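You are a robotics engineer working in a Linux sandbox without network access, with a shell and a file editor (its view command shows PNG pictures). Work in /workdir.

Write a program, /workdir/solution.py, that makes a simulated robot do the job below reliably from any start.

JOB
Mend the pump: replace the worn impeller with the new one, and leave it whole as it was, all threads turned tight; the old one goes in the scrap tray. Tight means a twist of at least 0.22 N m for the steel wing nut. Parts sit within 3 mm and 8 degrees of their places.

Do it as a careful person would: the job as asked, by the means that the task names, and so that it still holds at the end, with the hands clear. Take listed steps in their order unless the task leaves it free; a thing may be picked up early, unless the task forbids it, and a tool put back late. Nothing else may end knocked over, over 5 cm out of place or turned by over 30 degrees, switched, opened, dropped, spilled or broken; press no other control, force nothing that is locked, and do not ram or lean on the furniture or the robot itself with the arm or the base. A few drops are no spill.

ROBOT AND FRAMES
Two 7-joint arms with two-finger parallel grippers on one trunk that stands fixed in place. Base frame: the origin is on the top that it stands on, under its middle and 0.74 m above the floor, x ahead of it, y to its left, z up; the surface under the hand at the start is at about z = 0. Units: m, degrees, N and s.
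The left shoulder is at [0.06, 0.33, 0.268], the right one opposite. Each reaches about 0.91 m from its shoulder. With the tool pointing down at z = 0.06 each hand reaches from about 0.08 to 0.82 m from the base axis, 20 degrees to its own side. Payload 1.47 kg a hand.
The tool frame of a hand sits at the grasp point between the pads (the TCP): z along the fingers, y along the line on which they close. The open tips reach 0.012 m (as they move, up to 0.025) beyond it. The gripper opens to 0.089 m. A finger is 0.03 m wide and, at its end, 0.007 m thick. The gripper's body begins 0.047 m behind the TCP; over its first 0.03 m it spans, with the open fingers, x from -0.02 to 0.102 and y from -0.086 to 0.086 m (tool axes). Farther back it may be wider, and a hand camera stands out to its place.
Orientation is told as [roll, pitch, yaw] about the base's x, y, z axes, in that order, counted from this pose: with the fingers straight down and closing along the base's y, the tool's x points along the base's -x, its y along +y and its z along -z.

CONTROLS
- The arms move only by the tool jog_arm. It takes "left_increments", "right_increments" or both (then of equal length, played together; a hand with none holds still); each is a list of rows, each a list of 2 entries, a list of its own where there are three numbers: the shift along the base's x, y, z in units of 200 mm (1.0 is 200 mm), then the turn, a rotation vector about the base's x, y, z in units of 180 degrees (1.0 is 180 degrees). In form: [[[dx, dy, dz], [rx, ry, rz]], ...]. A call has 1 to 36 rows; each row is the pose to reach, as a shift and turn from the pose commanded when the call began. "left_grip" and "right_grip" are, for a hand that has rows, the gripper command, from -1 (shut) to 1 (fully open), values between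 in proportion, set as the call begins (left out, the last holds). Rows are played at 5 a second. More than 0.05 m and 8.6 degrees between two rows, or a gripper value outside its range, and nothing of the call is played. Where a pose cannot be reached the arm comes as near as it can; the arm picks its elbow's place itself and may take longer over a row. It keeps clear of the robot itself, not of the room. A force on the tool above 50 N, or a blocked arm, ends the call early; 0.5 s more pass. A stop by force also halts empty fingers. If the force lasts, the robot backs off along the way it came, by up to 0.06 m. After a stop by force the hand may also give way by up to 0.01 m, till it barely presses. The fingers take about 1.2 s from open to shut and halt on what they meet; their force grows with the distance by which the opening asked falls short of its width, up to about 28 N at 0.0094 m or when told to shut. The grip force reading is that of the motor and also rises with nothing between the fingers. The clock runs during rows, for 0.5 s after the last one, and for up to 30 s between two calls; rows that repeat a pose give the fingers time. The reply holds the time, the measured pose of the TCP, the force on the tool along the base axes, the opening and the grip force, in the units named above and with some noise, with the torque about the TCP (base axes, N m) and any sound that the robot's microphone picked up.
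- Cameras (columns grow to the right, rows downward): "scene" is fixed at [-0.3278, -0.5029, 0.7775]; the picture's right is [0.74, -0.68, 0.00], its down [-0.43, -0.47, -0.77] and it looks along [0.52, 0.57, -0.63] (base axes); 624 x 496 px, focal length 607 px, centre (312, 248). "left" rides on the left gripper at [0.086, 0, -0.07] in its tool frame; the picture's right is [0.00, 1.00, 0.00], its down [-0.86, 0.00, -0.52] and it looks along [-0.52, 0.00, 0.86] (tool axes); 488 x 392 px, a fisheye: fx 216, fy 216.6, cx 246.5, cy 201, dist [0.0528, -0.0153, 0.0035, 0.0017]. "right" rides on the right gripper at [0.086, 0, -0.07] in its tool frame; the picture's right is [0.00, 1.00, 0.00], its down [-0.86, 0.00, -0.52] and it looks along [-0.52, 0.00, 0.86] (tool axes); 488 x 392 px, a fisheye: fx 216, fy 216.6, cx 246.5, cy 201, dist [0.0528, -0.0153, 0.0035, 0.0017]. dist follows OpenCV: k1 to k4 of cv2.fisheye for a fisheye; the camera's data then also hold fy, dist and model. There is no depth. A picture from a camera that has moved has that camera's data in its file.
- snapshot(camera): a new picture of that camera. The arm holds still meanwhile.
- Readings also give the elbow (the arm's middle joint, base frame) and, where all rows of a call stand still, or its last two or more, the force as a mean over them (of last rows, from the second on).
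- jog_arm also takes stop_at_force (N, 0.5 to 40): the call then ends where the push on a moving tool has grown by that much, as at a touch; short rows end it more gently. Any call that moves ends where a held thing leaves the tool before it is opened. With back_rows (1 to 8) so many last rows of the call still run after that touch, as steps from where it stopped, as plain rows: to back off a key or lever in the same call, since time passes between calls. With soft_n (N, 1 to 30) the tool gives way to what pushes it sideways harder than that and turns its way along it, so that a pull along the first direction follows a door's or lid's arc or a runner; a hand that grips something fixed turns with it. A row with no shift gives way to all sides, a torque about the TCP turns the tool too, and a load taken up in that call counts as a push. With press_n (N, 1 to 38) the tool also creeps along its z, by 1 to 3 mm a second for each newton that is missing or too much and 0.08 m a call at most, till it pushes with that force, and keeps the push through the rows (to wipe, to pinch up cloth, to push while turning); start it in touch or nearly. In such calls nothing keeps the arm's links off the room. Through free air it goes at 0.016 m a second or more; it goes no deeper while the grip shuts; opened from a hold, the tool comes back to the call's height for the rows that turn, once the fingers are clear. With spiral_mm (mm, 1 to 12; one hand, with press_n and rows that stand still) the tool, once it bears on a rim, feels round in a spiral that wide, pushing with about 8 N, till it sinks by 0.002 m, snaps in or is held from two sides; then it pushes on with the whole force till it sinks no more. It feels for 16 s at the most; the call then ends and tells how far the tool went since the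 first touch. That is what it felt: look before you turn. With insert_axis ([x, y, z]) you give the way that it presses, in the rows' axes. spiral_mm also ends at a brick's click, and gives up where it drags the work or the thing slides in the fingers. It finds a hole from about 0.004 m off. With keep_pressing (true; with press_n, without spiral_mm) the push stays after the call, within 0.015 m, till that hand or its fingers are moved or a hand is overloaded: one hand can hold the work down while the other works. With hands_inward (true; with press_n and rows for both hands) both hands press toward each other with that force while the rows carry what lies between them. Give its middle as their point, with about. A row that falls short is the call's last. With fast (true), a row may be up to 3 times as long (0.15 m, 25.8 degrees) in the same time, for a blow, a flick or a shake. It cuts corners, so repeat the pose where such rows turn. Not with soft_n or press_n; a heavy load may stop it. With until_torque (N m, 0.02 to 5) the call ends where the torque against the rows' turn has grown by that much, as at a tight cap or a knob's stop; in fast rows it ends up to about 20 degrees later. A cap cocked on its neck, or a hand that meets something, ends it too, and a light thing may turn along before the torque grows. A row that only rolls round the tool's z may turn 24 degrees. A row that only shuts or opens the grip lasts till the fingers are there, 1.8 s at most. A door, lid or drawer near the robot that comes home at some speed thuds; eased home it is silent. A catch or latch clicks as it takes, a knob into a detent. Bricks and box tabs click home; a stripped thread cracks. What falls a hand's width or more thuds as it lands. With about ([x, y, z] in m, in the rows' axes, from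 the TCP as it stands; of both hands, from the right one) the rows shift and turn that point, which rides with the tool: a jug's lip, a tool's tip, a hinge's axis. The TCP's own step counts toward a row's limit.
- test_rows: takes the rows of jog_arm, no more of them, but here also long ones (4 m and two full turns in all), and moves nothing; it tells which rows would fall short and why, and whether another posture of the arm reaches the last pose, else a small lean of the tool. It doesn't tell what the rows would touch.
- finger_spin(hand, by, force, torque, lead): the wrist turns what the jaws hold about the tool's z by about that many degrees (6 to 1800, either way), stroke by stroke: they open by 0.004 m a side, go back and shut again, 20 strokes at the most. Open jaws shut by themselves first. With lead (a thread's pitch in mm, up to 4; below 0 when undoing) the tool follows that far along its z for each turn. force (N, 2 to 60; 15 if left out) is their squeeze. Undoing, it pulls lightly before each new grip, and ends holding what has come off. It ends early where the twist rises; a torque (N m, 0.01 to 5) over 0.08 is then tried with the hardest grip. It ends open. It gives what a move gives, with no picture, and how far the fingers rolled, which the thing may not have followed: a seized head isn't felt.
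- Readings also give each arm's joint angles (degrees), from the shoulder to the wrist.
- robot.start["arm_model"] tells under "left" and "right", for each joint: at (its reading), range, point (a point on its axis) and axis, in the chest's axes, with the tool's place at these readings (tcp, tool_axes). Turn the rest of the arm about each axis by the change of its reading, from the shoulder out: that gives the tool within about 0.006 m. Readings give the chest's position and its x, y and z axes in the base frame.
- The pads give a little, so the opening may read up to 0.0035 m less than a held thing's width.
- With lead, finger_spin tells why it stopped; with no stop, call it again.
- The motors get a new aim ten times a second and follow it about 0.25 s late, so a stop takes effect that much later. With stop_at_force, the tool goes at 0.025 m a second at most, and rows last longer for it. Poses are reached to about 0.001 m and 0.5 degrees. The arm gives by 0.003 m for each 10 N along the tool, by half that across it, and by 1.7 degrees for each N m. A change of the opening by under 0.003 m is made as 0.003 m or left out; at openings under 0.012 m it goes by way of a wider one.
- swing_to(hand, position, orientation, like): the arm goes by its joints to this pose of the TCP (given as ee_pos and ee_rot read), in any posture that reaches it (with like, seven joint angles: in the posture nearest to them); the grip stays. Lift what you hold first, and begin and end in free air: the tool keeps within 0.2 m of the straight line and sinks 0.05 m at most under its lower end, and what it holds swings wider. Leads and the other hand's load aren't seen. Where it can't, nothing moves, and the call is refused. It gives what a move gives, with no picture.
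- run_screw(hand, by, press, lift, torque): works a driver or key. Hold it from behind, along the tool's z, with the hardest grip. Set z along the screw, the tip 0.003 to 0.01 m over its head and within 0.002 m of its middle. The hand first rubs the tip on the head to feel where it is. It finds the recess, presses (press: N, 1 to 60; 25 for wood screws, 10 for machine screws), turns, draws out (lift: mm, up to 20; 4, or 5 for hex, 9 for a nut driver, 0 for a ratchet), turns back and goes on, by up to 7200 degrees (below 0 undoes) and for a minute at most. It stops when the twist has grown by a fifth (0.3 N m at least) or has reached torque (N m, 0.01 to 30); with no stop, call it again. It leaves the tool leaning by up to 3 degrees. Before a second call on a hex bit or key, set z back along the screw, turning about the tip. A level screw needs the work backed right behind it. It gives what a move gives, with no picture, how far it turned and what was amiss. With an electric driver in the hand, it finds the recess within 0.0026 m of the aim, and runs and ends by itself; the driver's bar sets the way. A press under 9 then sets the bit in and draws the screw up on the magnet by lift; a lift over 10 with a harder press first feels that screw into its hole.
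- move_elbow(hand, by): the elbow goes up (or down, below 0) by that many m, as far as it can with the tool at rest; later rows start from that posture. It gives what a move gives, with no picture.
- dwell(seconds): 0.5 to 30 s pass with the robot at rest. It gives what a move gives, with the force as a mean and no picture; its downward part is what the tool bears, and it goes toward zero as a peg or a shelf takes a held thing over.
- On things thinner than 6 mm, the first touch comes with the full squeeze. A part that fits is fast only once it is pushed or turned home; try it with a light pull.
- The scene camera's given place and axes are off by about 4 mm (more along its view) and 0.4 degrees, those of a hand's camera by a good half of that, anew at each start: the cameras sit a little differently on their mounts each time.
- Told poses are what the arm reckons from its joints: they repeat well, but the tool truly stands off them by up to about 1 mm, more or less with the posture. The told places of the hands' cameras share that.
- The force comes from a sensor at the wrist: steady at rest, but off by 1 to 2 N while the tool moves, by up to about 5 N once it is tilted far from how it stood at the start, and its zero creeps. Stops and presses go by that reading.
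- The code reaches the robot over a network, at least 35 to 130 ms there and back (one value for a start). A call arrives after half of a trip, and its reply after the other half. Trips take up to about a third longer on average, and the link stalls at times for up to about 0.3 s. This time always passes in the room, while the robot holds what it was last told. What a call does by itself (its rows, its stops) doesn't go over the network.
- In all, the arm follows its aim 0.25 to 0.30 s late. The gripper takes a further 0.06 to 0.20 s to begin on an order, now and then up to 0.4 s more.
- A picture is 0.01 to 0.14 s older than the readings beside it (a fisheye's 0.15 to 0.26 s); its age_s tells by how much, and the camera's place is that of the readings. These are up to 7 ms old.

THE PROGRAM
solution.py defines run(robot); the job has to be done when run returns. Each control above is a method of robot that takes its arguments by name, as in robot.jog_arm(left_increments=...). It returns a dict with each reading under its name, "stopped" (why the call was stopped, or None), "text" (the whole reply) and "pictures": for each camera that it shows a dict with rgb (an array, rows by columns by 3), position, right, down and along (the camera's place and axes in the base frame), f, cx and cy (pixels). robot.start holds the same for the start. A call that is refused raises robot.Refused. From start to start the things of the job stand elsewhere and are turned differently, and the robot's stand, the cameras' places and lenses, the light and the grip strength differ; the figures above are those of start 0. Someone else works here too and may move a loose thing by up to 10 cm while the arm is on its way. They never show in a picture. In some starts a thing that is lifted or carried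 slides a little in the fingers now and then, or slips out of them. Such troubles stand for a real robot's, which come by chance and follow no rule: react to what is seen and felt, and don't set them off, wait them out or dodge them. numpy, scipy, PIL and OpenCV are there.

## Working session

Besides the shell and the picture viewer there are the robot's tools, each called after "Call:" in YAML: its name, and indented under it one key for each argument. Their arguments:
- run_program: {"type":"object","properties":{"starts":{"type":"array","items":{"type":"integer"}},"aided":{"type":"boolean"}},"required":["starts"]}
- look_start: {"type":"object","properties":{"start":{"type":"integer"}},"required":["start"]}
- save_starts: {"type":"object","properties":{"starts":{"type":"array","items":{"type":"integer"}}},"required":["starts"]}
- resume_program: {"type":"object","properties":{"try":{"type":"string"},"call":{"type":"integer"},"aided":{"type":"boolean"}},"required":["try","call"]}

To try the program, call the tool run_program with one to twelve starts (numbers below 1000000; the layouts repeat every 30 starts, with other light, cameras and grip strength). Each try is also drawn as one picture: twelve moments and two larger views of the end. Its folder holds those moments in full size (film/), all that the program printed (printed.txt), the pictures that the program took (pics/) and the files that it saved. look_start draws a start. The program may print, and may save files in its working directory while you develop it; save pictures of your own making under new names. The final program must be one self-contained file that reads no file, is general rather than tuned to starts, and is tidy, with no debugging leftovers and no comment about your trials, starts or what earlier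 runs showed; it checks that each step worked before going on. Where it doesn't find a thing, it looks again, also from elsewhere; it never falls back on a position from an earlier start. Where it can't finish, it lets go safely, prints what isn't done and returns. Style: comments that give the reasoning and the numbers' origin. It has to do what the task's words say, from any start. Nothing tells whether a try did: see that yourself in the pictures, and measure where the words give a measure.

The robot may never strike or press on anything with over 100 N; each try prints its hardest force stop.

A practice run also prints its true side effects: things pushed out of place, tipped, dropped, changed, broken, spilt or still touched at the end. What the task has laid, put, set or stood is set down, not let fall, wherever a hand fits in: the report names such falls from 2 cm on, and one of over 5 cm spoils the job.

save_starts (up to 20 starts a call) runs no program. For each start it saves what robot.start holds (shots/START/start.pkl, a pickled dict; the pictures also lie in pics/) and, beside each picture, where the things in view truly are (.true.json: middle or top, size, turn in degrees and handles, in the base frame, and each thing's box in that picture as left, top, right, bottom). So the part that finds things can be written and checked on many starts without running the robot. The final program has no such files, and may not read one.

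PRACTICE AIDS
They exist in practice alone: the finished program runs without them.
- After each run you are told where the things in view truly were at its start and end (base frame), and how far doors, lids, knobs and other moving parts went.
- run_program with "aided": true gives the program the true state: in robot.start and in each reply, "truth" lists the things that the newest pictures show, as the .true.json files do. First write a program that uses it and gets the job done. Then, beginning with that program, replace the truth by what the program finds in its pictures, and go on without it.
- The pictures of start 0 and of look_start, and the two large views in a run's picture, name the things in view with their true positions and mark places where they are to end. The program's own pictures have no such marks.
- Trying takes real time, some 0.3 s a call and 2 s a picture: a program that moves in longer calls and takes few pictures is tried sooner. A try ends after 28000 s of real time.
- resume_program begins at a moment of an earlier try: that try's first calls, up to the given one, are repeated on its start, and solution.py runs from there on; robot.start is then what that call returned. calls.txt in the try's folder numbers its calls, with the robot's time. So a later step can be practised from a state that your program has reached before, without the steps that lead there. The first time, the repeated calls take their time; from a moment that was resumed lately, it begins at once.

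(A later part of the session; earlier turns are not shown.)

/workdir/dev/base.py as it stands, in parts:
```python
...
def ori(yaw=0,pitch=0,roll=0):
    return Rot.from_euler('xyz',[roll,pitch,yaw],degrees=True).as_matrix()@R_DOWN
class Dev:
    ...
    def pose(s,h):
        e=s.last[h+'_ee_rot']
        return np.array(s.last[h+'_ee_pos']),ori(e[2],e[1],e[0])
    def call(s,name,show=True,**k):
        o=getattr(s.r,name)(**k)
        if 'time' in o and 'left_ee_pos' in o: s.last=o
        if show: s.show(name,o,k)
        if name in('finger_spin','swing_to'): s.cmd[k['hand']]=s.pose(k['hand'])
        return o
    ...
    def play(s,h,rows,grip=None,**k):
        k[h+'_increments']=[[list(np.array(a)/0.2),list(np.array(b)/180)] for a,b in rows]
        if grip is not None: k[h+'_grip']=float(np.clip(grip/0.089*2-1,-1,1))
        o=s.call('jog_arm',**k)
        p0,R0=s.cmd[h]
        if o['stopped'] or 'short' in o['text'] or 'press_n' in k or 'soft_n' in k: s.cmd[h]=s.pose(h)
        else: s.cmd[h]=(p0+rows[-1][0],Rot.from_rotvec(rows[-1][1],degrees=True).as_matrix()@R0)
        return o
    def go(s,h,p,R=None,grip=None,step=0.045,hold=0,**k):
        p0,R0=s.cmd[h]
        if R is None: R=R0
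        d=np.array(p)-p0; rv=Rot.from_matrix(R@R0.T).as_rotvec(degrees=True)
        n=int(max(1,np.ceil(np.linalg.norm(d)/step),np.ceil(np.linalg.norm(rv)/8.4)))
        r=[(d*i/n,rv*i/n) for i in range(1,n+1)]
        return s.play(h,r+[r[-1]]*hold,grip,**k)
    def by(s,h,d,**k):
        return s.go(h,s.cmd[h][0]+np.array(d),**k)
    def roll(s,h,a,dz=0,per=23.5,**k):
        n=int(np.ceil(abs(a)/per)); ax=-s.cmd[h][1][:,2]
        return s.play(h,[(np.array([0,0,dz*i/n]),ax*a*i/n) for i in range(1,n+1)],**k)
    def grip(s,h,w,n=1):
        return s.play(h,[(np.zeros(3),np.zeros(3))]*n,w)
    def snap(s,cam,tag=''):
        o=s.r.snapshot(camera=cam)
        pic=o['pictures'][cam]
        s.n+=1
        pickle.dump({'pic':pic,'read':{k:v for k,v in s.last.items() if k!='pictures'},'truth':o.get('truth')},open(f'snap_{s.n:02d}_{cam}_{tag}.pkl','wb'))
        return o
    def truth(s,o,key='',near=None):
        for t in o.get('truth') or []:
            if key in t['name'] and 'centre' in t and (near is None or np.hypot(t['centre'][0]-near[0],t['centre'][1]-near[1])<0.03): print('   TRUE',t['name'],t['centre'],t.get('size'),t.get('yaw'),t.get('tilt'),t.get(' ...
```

View /workdir/pics/a.png

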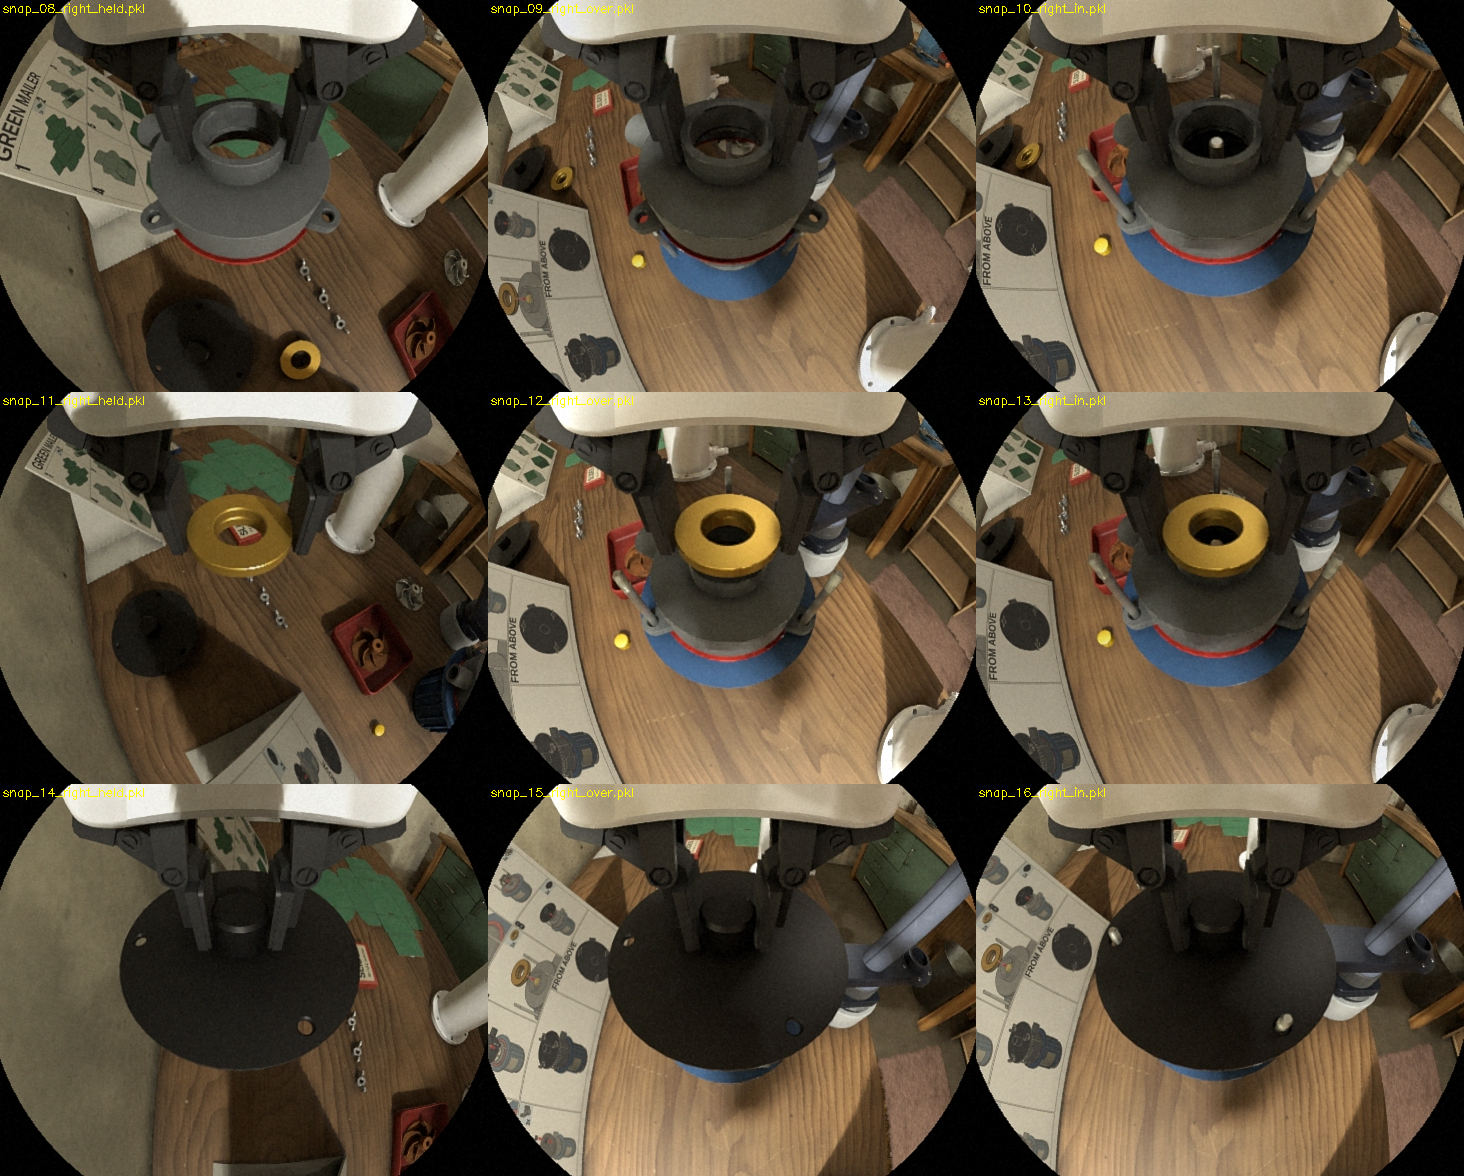

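View /workdir/pics/b.png

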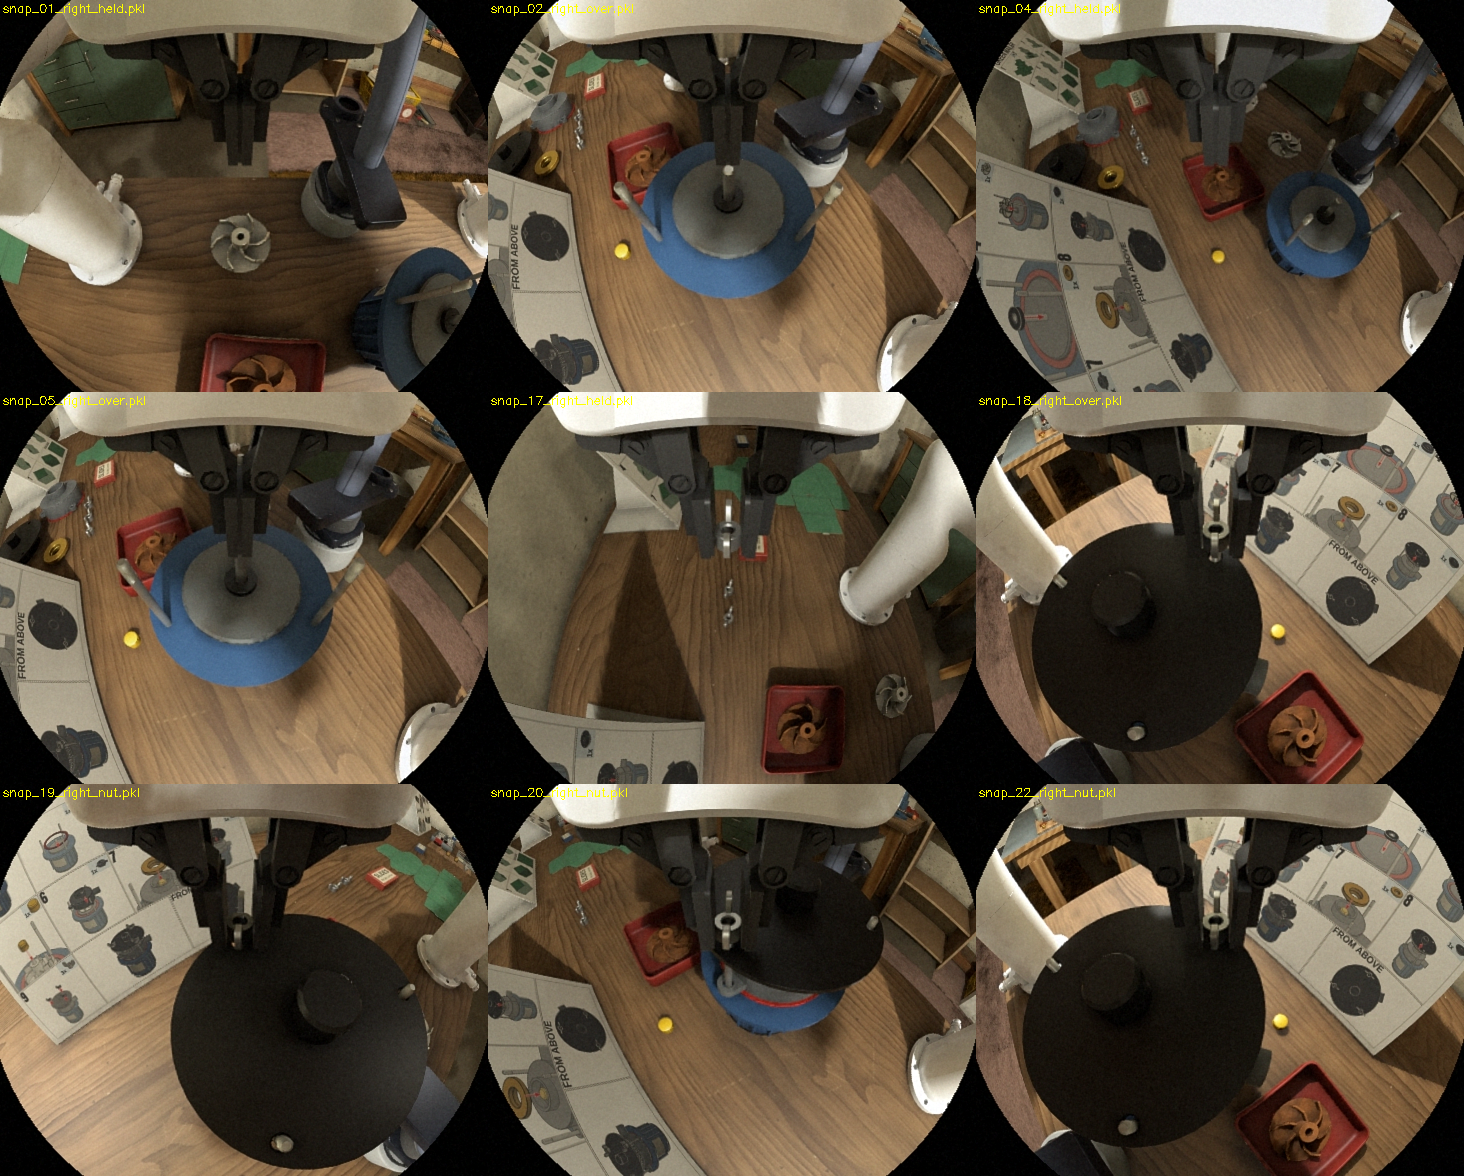

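```bash
cd /workdir; tail -12 runs/010_start0/printed.txt | cut -c1-260; tail -5 runs/010_start0/calls.txt; tail -8 runs/011_start0/printed.txt | cut -c1-260; head -20 runs/011_start0/printed.txt | cut -c1-260
cat > dev/e10.py <<'EOF'
def run(robot):
    d=Dev(robot); H='right'
    C=np.array([0.175,0.05])
    def fix(p,tol=0.0003):
        for i in range(3):
            e=np.array(p)-d.pose(H)[0]
            if np.hypot(*e[:2])<tol: break
            d.by(H,[e[0]*0.7,e[1]*0.7,0],show=False)
        print('   fix',i,np.round((np.array(p)-d.pose(H)[0])*1000,1))
    if robot.start['time']>600:
        N=C+[0.062,0]
        d.by(H,[0,0,-0.0015])
        for s in range(7):
            d.grip(H,0.042); d.roll(H,360,show=False); d.grip(H,0.0)
            o=d.roll(H,-360,-0.001,until_torque=0.1)
            d.truth(d.snap(H,'nut'),'nut',N)
            if o['stopped']: break
        d.call('dwell',seconds=0.5)
        d.grip(H,0.042)
        d.truth(d.snap(H,'nut'),'nut',N)
        d.grip(H,0.0)
        for i in range(14):
            d.roll(H,-6); d.truth(d.snap(H,'nut'),'nut',N)
        return
    I=np.array([0.053,-0.136])
    d.go(H,[0.14,-0.12,0.24],grip=0.036)
    d.roll(H,90)
    d.go(H,[*I,0.2]); d.snap(H,'imp')
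    d.go(H,[*I,0.07])
    d.go(H,[*I,0.0404],stop_at_force=3); fix([*I,0.0404]); d.snap(H,'imp')
    d.grip(H,0.0)
    d.go(H,[*I,0.2]); d.snap(H,'held')
    d.go(H,[0.16,-0.1,0.25],show=False)
    d.go(H,[*C,0.25],ori(-120),show=False)
    d.go(H,[*C,0.192],show=False); fix([*C,0.192]); d.snap(H,'over')
    o=d.go(H,[*C,0.1484],stop_at_force=4,step=0.003)
    d.truth(d.snap(H,'in'),'imp',C)
    if o['right_ee_pos'][2]>0.155:
        d.play(H,[(np.zeros(3),np.zeros(3))]*2,press_n=8,spiral_mm=3)
        d.go(H,[*d.cmd[H][0][:2],0.1484],stop_at_force=4,step=0.003)
        d.truth(d.snap(H,'in'),'imp',C)
    for i in range(3): d.by(H,[0,0,-0.0015],hold=1)
    d.truth(d.snap(H,'in'),'imp',C)
    d.grip(H,0.034); d.go(H,[*C,0.25],show=False)
    d.truth(d.snap(H,'in'),'imp',C)
    P=(0.2999,0.0005)
    d.go(H,[*P,0.27],ori(-80),grip=0.032); d.go(H,[*P,0.1],stop_at_force=5);d.snap(H,'cap')
    d.go(H,[*P,0.0281],stop_at_force=4); fix([*P,0.0281]); d.snap(H,'cap')
    d.grip(H,0.0); d.go(H,[*P,0.27]); d.snap(H,'held')
    d.go(H,[*C,0.25],ori(-120),show=False)
    d.go(H,[*C,0.18],show=False); fix([*C,0.18]); d.snap(H,'over')
    o=d.go(H,[*C,0.163],stop_at_force=3,step=0.003)
    d.truth(d.snap(H,'in'),'cap',C)
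    for i in range(10):
        o=d.by(H,[0,0,-0.0015],hold=1); d.truth(d.snap(H,'in'),'cap',C)
        if o['right_wrist_force'][2]>22: break
    d.by(H,[0,0,0.005],hold=1);d.grip(H,0.03); d.go(H,[*C,0.25]); d.truth(d.snap(H,'in'),'cap',C)
EOF
cat dev/base.py dev/e10.py > solution.py
```

```text
   TRUE worn impeller [0.175, 0.05, 0.173] [0.076, 0.076, 0.026] -71.0 0 [0.16, 0.186]
   TRUE pump motor [0.175, 0.05, 0.088] [0.148, 0.148, 0.175] -90.0 0 [0.0, 0.175]
jog r t 435.2 (83) [0.2251, -0.1125, 0.0434] [0.1, 0.2, -120.1] F [-0.1, 0.1, 1.0] T [0.0, 0.0, -0.02] w 0.0216 27.8 J [26, -16, 31, 168, 19, 26, -20]
   TEXT ["stopped in row 6 (right hand): the force on the tool changed by as much as was asked; the commanded pose now lies on the row's line, as far along as the tool got"]
jog r t 436.5 (85) [0.2251, -0.1125, 0.0433] [0.1, 0.2, -120.1] F [-0.2, -0.2, 0.7] T [0.03, -0.02, -0.02] w 0.0336 0.1 J [26, -16, 31, 168, 19, 26, -20]
   TRUE worn impeller [0.225, -0.113, 0.017] [0.076, 0.076, 0.026] -90.0 0 [0.004, 0.03]
   TRUE scrap tray [0.225, -0.113, 0.014] [0.125, 0.115, 0.028] -96.0 0 [0.0, 0.028]
   TRUE shaft seal [0.175, 0.05, 0.109] [0.024, 0.024, 0.006] -91.0 0 [0.106, 0.112]
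   TRUE pump motor [0.175, 0.05, 0.088] [0.148, 0.148, 0.175] -90.0 0 [0.0, 0.175]
jog r t 451.1 (108) [0.0532, -0.1367, 0.1995] [-0.1, 0.3, -179.9] F [0.0, -0.2, 0.4] T [0.02, 0.01, -0.02] w 0.0596 0.2 J [46, -75, 34, 163, 32, 89, 55]
jog r t 452.9 (110) [0.0531, -0.1365, 0.0897] [0.2, 0.0, -179.9] F [0.1, -0.3, -0.1] T [0.02, 0.02, -0.01] w 0.0596 0.1 J [74, -54, 26, 179, 26, 55, 74]
jog r t 454.3 (113) [0.0032, -0.1365, 0.0601] [0.0, 0.2, -179.9] F [-0.4, 0.2, 0.5] T [-0.04, -0.04, -0.03] w 0.0596 0.1 J [92, -41, 23, 180, 23, 41, 91]
275 451.1 s jog_arm
276 452.9 s jog_arm
277 453.0 s snapshot
278 454.3 s jog_arm
279 454.4 s snapshot
jog r t 637.2 (294) [0.2363, 0.05, 0.2006] [-0.3, 0.2, 140.0] F [-1.5, 1.4, 0.1] T [0.09, 0.03, -0.03] w 0.0148 28.5 J [60, -8, 5, 130, 0, 57, 104]
   TEXT ['stops so far: 1, the hardest at 50 N']
   TRUE steel wing nut [0.237, 0.049, 0.182] [0.035, 0.015, 0.02] -43.0 0 [0.172, 0.192]
jog r t 639.8 (302) [0.2369, 0.0501, 0.1997] [0.3, 0.0, 50.1] F [0.4, 0.8, -2.4] T [0.09, 0.01, -0.02] w 0.0148 28.0 J [-9, -23, 68, 129, 25, 62, 174]
   TEXT ['stops so far: 1, the hardest at 50 N']
   TRUE steel wing nut [0.237, 0.049, 0.182] [0.035, 0.015, 0.02] -133.0 0 [0.172, 0.191]
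jog r t 641.0 (306) [0.2369, 0.0501, 0.1997] [0.2, 0.0, 50.2] F [-0.5, -0.2, 0.0] T [0.02, 0.0, -0.03] w 0.0148 27.5 J [-9, -23, 68, 129, 25, 62, 174]
   TEXT ['stops so far: 1, the hardest at 50 N', "stopped in row 2 (right hand): the force on the tool changed by as much as was asked; the commanded pose now lies on the row's line, as far along as the tool got"]
jog r t 455.9 (2) [0.0131, -0.1359, 0.0617] [0.0, 0.1, -179.9] F [-0.2, -0.6, 0.1] T [0.08, -0.02, -0.02] w 0.0356 0.2 J [89, -43, 24, 181, 24, 42, 88]
   TEXT ["right hand out of reach, approached as far as the arm can: row 1 (row 1: the arm would meet the robot's body; short by 0.023 m and 0.0 degrees)"]
   fix 2 [ 39.8  -0.1 -21.3]
jog r t 459.8 (6) [0.0132, -0.1359, 0.0617] [0.0, 0.1, -179.9] F [-0.4, -0.3, 0.2] T [0.03, -0.04, -0.02] w 0.0 22.6 J [89, -43, 24, 181, 24, 42, 88]
   fix 2 [ 0.2  0.5 -0.3]
jog r t 471.2 (23) [0.175, 0.0502, 0.1719] [-0.1, -0.5, -119.9] F [0.0, -0.5, 1.0] T [0.03, 0.03, -0.02] w 0.0 22.1 J [82, -9, -8, 136, -1, 53, 14]
   TEXT ["stopped in row 9 (right hand): the force on the tool changed by as much as was asked; the commanded pose now lies on the row's line, as far along as the tool got"]
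jog r t 488.4 (46) [0.1794, 0.0465, 0.1718] [-0.3, 0.2, -119.9] F [-1.5, 1.8, 8.5] T [0.07, 0.09, -0.03] w 0.0 23.2 J [81, -10, -8, 137, -1, 52, 13]
   TEXT ['the right tool went since the first touch: [0.004, -0.0039, -0.0001]']
jog r t 489.5 (48) [0.1792, 0.0454, 0.1719] [-0.4, 0.2, -119.9] F [-0.1, 0.4, 1.4] T [0.04, 0.03, -0.02] w 0.0 22.5 J [80, -10, -8, 138, -1, 52, 13]
   TEXT ["stopped in row 2 (right hand): the force on the tool changed by as much as was asked; the commanded pose now lies on the row's line, as far along as the tool got"]
jog r t 491.0 (51) [0.1784, 0.0436, 0.1719] [0.0, -0.4, -119.9] F [0.1, -0.2, 0.6] T [0.02, 0.03, -0.03] w 0.034 0.1 J [80, -10, -8, 137, -1, 53, 13]
   fix 2 [  0.    0.  -32.9]
jog r t 499.3 (60) [0.2999, 0.0003, 0.0607] [0.4, -0.9, -119.9] F [0.1, -0.3, 0.2] T [0.03, 0.04, -0.03] w 0.0 22.2 J [72, 6, -17, 140, 2, 34, -7]
   TEXT ['stops so far: 1, the hardest at 50 N']
   fix 0 [-0.2 -0.2 -0.4]
jog r t 505.2 (69) [0.1751, 0.0506, 0.1718] [0.3, 0.2, -120.2] F [-0.4, -0.4, 1.0] T [0.01, 0.01, -0.02] w 0.0 22.7 J [77, -9, -3, 137, -1, 52, 14]
   TEXT ['stops so far: 1, the hardest at 50 N', "stopped in row 5 (right hand): the force on the tool changed by as much as was asked; the commanded pose now lies on the row's line, as far along as the tool got"]
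jog r t 522.5 (91) [0.1789, 0.0483, 0.1719] [0.0, 0.7, -120.1] F [-1.7, 1.8, 8.7] T [0.1, 0.03, -0.04] w 0.0 22.3 J [76, -10, -3, 138, -1, 51, 13]
   TEXT ['the right tool went since the first touch: [0.0037, -0.0029, 0.0]', 'stops so far: 1, the hardest at 50 N']
```

```bash
cd /workdir; sed -i 's/    d.go(H,\[0.14,-0.12,0.24\],grip=0.036)/    d.by(H,[0,0,0.14]); d.go(H,[0.14,-0.12,0.24],grip=0.036)/' dev/e10.py; cat dev/base.py dev/e10.py > solution.py
```

```text
(no output)
```

Call:
resume_program:
  try: "010_start0"
  call: 278
  aided: true

```text
start 0: the program ran to its end; ended at 525 s after 71 calls; force stops 0; side effects: none; picture: runs/012_start0/film.png
truly, at the start (base frame, m): pump gasket middle [0.175, 0.05, 0.101], turned -90.0 degrees; new impeller middle [0.053, -0.136, 0.013], turned 57.0 degrees; pump housing middle [0.184, 0.042, 0.129], turned -90.0 degrees; pump strainer middle [0.175, 0.05, 0.164], turned -90.0 degrees; steel wing nut middle [0.237, 0.05, 0.177], turned -90.0 degrees; steel wing nut middle [0.144, 0.104, 0.177], turned -90.0 degrees; steel wing nut middle [0.144, -0.004, 0.177], turned -90.0 degrees; scrap tray top [0.225, -0.113, 0.004], turned 84.0 degrees; pump leaflet middle [0.463, 0.07, 0.133], turned -92.0 degrees; pump motor middle [0.175, 0.05, 0.088], turned -90.0 degrees; scrap tray middle [0.225, -0.113, 0.014], turned -96.0 degrees
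truly, at the end (base frame, m): pump gasket middle [0.401, -0.411, 0.002], turned -90.0 degrees; shaft seal middle [0.175, 0.05, 0.109], turned -91.0 degrees; new impeller middle [0.175, 0.05, 0.125], turned 26.0 degrees; pump housing middle [0.41, -0.419, 0.029], turned -90.0 degrees; wear ring middle [0.409, -0.235, 0.007], turned -89.0 degrees; pump strainer middle [0.519, -0.32, 0.025], turned -90.0 degrees; impeller cap middle [0.175, 0.05, 0.145], turned -134.0 degrees; steel wing nut middle [0.331, -0.242, 0.01], turned 88.0 degrees; steel wing nut middle [0.33, -0.29, 0.01], turned 71.0 degrees; steel wing nut middle [0.33, -0.342, 0.01], turned 70.0 degrees; worn impeller middle [0.225, -0.113, 0.017], turned -90.0 degrees; scrap tray top [0.225, -0.113, 0.004], turned 84.0 degrees; pump motor middle [0.175, 0.05, 0.088], turned -90.0 degrees; scrap tray middle [0.225, -0.113, 0.014], turned -96.0 degrees; pump leaflet middle [0.465, 0.074, 0.133], turned -92.0 degrees
0.1, -0.3, -119.9] F [-2.1, -3.4, 9.7] T [-0.04, 0.06, -0.03] w 0.0176 28.0 J [134, -18, -59, 136, -19, 54, 28]
   TRUE impeller cap [0.176, 0.05, 0.146] [0.018, 0.018, 0.012] -130.0 0 [0.14, 0.152]
jog r t 514.5 (95) [0.1747, 0.0499, 0.1671] [-0.1, -0.3, -119.9] F [-2.2, -5.2, 12.6] T [-0.09, 0.05, 0.0] w 0.0176 27.6 J [134, -18, -59, 136, -19, 54, 28]
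   TEXT ['heard: snap']
   TRUE impeller cap [0.175, 0.05, 0.145] [0.018, 0.018, 0.012] -131.0 0 [0.139, 0.151]
jog r t 515.6 (100) [0.1747, 0.05, 0.1671] [0.0, -0.3, -119.9] F [-2.8, -6.8, 15.3] T [-0.08, 0.05, 0.0] w 0.0176 28.1 J [134, -18, -59, 136, -19, 54, 28]
   TRUE impeller cap [0.175, 0.05, 0.145] [0.018, 0.018, 0.012] -132.0 0 [0.139, 0.151]
jog r t 516.8 (103) [0.1748, 0.0502, 0.167] [-0.1, -0.3, -119.9] F [-2.9, -8.9, 19.8] T [-0.17, 0.11, 0.0] w 0.0176 28.0 J [134, -18, -59, 136, -18, 54, 27]
   TRUE impeller cap [0.175, 0.05, 0.145] [0.018, 0.018, 0.012] -132.0 0 [0.139, 0.151]
jog r t 517.9 (107) [0.175, 0.0508, 0.1665] [-0.1, -0.3, -119.9] F [-2.7, -9.4, 20.5] T [-0.18, 0.11, 0.0] w 0.0176 28.2 J [135, -17, -59, 136, -18, 54, 27]
   TRUE impeller cap [0.175, 0.05, 0.145] [0.018, 0.018, 0.012] -133.0 0 [0.139, 0.151]
jog r t 519.0 (111) [0.1755, 0.0514, 0.1649] [-0.1, -0.2, -119.9] F [-1.4, -8.4, 20.7] T [-0.17, 0.08, -0.01] w 0.0176 27.8 J [135, -17, -59, 136, -18, 53, 27]
   TRUE impeller cap [0.175, 0.05, 0.145] [0.018, 0.018, 0.012] -134.0 0 [0.139, 0.151]
jog r t 520.2 (115) [0.1755, 0.0517, 0.1643] [-0.1, -0.2, -119.9] F [-1.7, -8.6, 21.5] T [-0.15, 0.04, -0.02] w 0.0172 27.6 J [135, -17, -59, 136, -18, 53, 27]
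   TRUE impeller cap [0.175, 0.05, 0.145] [0.018, 0.018, 0.012] -134.0 0 [0.139, 0.151]
jog r t 521.3 (120) [0.1755, 0.0518, 0.164] [-0.1, -0.1, -120.0] F [-0.7, -8.5, 22.9] T [-0.18, 0.05, -0.01] w 0.0172 27.7 J [135, -17, -59, 136, -18, 53, 27]
   TRUE impeller cap [0.175, 0.05, 0.145] [0.018, 0.018, 0.012] -134.0 0 [0.139, 0.151]
jog r t 522.5 (125) [0.1755, 0.0517, 0.164] [-0.1, 0.0, -120.0] F [0.4, -1.5, 10.2] T [-0.02, 0.03, -0.02] w 0.0172 28.5 J [134, -17, -59, 137, -18, 53, 27]
jog r t 523.9 (129) [0.1755, 0.0517, 0.1639] [-0.2, 0.0, -120.0] F [0.1, -0.3, 0.2] T [0.03, 0.03, -0.03] w 0.0295 0.0 J [134, -17, -59, 137, -18, 53, 27]
jog r t 525.1 (131) [0.175, 0.0491, 0.2508] [-0.1, 0.1, -120.1] F [-0.2, -0.6, 0.3] T [0.07, -0.02, -0.03] w 0.0295 0.0 J [131, -25, -50, 127, -20, 69, 30]
   TRUE impeller cap [0.175, 0.05, 0.145] [0.018, 0.018, 0.012] -134.0 0 [0.139, 0.151]
```

Call:
resume_program:
  try: "011_start0"
  call: 399
  aided: true

```text
start 0: the program ran to its end; ended at 727 s after 63 calls; force stops 1, the hardest at 50 N; side effects: su nut0 is still touched; picture: runs/013_start0/film.png
truly, at the start (base frame, m): pump gasket middle [0.175, 0.05, 0.101], turned -90.0 degrees; new impeller middle [0.053, -0.136, 0.013], turned 57.0 degrees; pump housing middle [0.184, 0.042, 0.129], turned -90.0 degrees; pump strainer middle [0.175, 0.05, 0.164], turned -90.0 degrees; steel wing nut middle [0.237, 0.05, 0.177], turned -90.0 degrees; steel wing nut middle [0.144, 0.104, 0.177], turned -90.0 degrees; steel wing nut middle [0.144, -0.004, 0.177], turned -90.0 degrees; scrap tray top [0.225, -0.113, 0.004], turned 84.0 degrees; pump leaflet middle [0.463, 0.07, 0.133], turned -92.0 degrees; pump motor middle [0.175, 0.05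, 0.088], turned -90.0 degrees; scrap tray middle [0.225, -0.113, 0.014], turned -96.0 degrees
truly, at the end (base frame, m): pump gasket middle [0.175, 0.049, 0.102], turned -90.0 degrees; shaft seal middle [0.175, 0.05, 0.109], turned -91.0 degrees; new impeller middle [0.053, -0.136, 0.013], turned 57.0 degrees; pump housing middle [0.184, 0.041, 0.129], turned -90.0 degrees; wear ring middle [0.176, 0.05, 0.155], turned -90.0 degrees; pump strainer middle [0.176, 0.05, 0.168], turned -90.0 degrees; impeller cap middle [0.3, 0.0, 0.006], turned -90.0 degrees; steel wing nut middle [0.237, 0.049, 0.176], turned 113.0 degrees; steel wing nut middle [0.33, -0.29, 0.01], turned 71.0 degrees; steel wing nut middle [0.33, -0.342, 0.01], turned 70.0 degrees; worn impeller middle [0.225, -0.113, 0.017], turned -90.0 degrees; scrap tray top [0.225, -0.113, 0.004], turned 84.0 degrees; pump motor middle [0.175, 0.05, 0.088], turned -90.0 degrees; scrap tray middle [0.225, -0.113, 0.014], turned -96.0 degrees; pump leaflet middle [0.466, 0.078, 0.133], turned -91.0 degrees
truly, parts that move: green mailer tuck flap turns from 90 (shut) to 0 (open) degrees: -0 at the start, -0 to -0 on the way, -0 at the end
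, 0.17, 0.05] w 0.0148 27.9 J [27, -8, 36, 130, 6, 56, -82]
   TEXT ['stops so far: 1, the hardest at 50 N']
   TRUE steel wing nut [0.237, 0.049, 0.176] [0.035, 0.015, 0.02] 145.0 0 [0.167, 0.186]
jog r t 720.2 (182) [0.2367, 0.0501, 0.1932] [-0.2, 0.3, -43.9] F [0.4, -0.3, 1.5] T [0.04, 0.07, 0.01] w 0.0148 28.1 J [27, -9, 36, 130, 6, 56, -76]
   TEXT ['stops so far: 1, the hardest at 50 N']
   TRUE steel wing nut [0.237, 0.049, 0.176] [0.035, 0.015, 0.02] 141.0 0 [0.167, 0.186]
jog r t 721.1 (188) [0.2368, 0.0501, 0.1932] [-0.2, 0.3, -50.2] F [-0.4, -1.1, 2.2] T [0.05, 0.0, -0.01] w 0.0148 27.9 J [26, -9, 36, 130, 6, 56, -70]
   TEXT ['stops so far: 1, the hardest at 50 N']
   TRUE steel wing nut [0.237, 0.049, 0.176] [0.035, 0.015, 0.02] 139.0 0 [0.167, 0.186]
jog r t 722.1 (194) [0.2367, 0.0501, 0.1932] [-0.2, 0.3, -56.2] F [0.4, -0.2, 0.2] T [0.06, 0.07, -0.04] w 0.0144 27.9 J [26, -9, 37, 130, 7, 56, -64]
   TEXT ['stops so far: 1, the hardest at 50 N']
   TRUE steel wing nut [0.237, 0.049, 0.176] [0.035, 0.015, 0.02] 139.0 0 [0.167, 0.186]
jog r t 723.0 (199) [0.2368, 0.0501, 0.1932] [-0.2, 0.2, -61.9] F [0.9, -0.2, 0.4] T [0.09, 0.08, 0.05] w 0.014 28.0 J [25, -9, 37, 130, 7, 56, -58]
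   TEXT ['stops so far: 1, the hardest at 50 N']
   TRUE steel wing nut [0.237, 0.049, 0.176] [0.035, 0.015, 0.02] 137.0 0 [0.167, 0.186]
jog r t 723.9 (206) [0.2368, 0.0501, 0.1932] [-0.3, 0.2, -67.8] F [0.0, -0.1, 0.3] T [-0.02, -0.06, 0.02] w 0.014 27.6 J [25, -9, 38, 130, 7, 56, -53]
   TEXT ['stops so far: 1, the hardest at 50 N']
   TRUE steel wing nut [0.237, 0.049, 0.176] [0.035, 0.015, 0.02] 131.0 0 [0.167, 0.186]
jog r t 724.9 (211) [0.2368, 0.0501, 0.1931] [-0.2, 0.2, -74.0] F [0.1, -0.3, 0.9] T [0.09, 0.1, 0.07] w 0.014 28.2 J [24, -9, 38, 130, 7, 56, -46]
   TEXT ['stops so far: 1, the hardest at 50 N']
   TRUE steel wing nut [0.237, 0.049, 0.176] [0.035, 0.015, 0.02] 125.0 0 [0.167, 0.186]
jog r t 725.8 (216) [0.2369, 0.0501, 0.1931] [-0.2, 0.2, -79.9] F [0.4, -0.9, 0.6] T [0.03, 0.04, 0.01] w 0.014 27.8 J [24, -9, 39, 130, 7, 56, -41]
   TEXT ['stops so far: 1, the hardest at 50 N']
   TRUE steel wing nut [0.237, 0.049, 0.176] [0.035, 0.015, 0.02] 119.0 0 [0.167, 0.186]
jog r t 726.7 (222) [0.2369, 0.0501, 0.1931] [-0.2, 0.2, -86.1] F [0.4, -0.8, 0.5] T [0.06, 0.05, 0.01] w 0.014 28.3 J [24, -9, 39, 130, 7, 56, -35]
   TEXT ['stops so far: 1, the hardest at 50 N']
   TRUE steel wing nut [0.237, 0.049, 0.176] [0.035, 0.015, 0.02] 113.0 0 [0.167, 0.186]
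```

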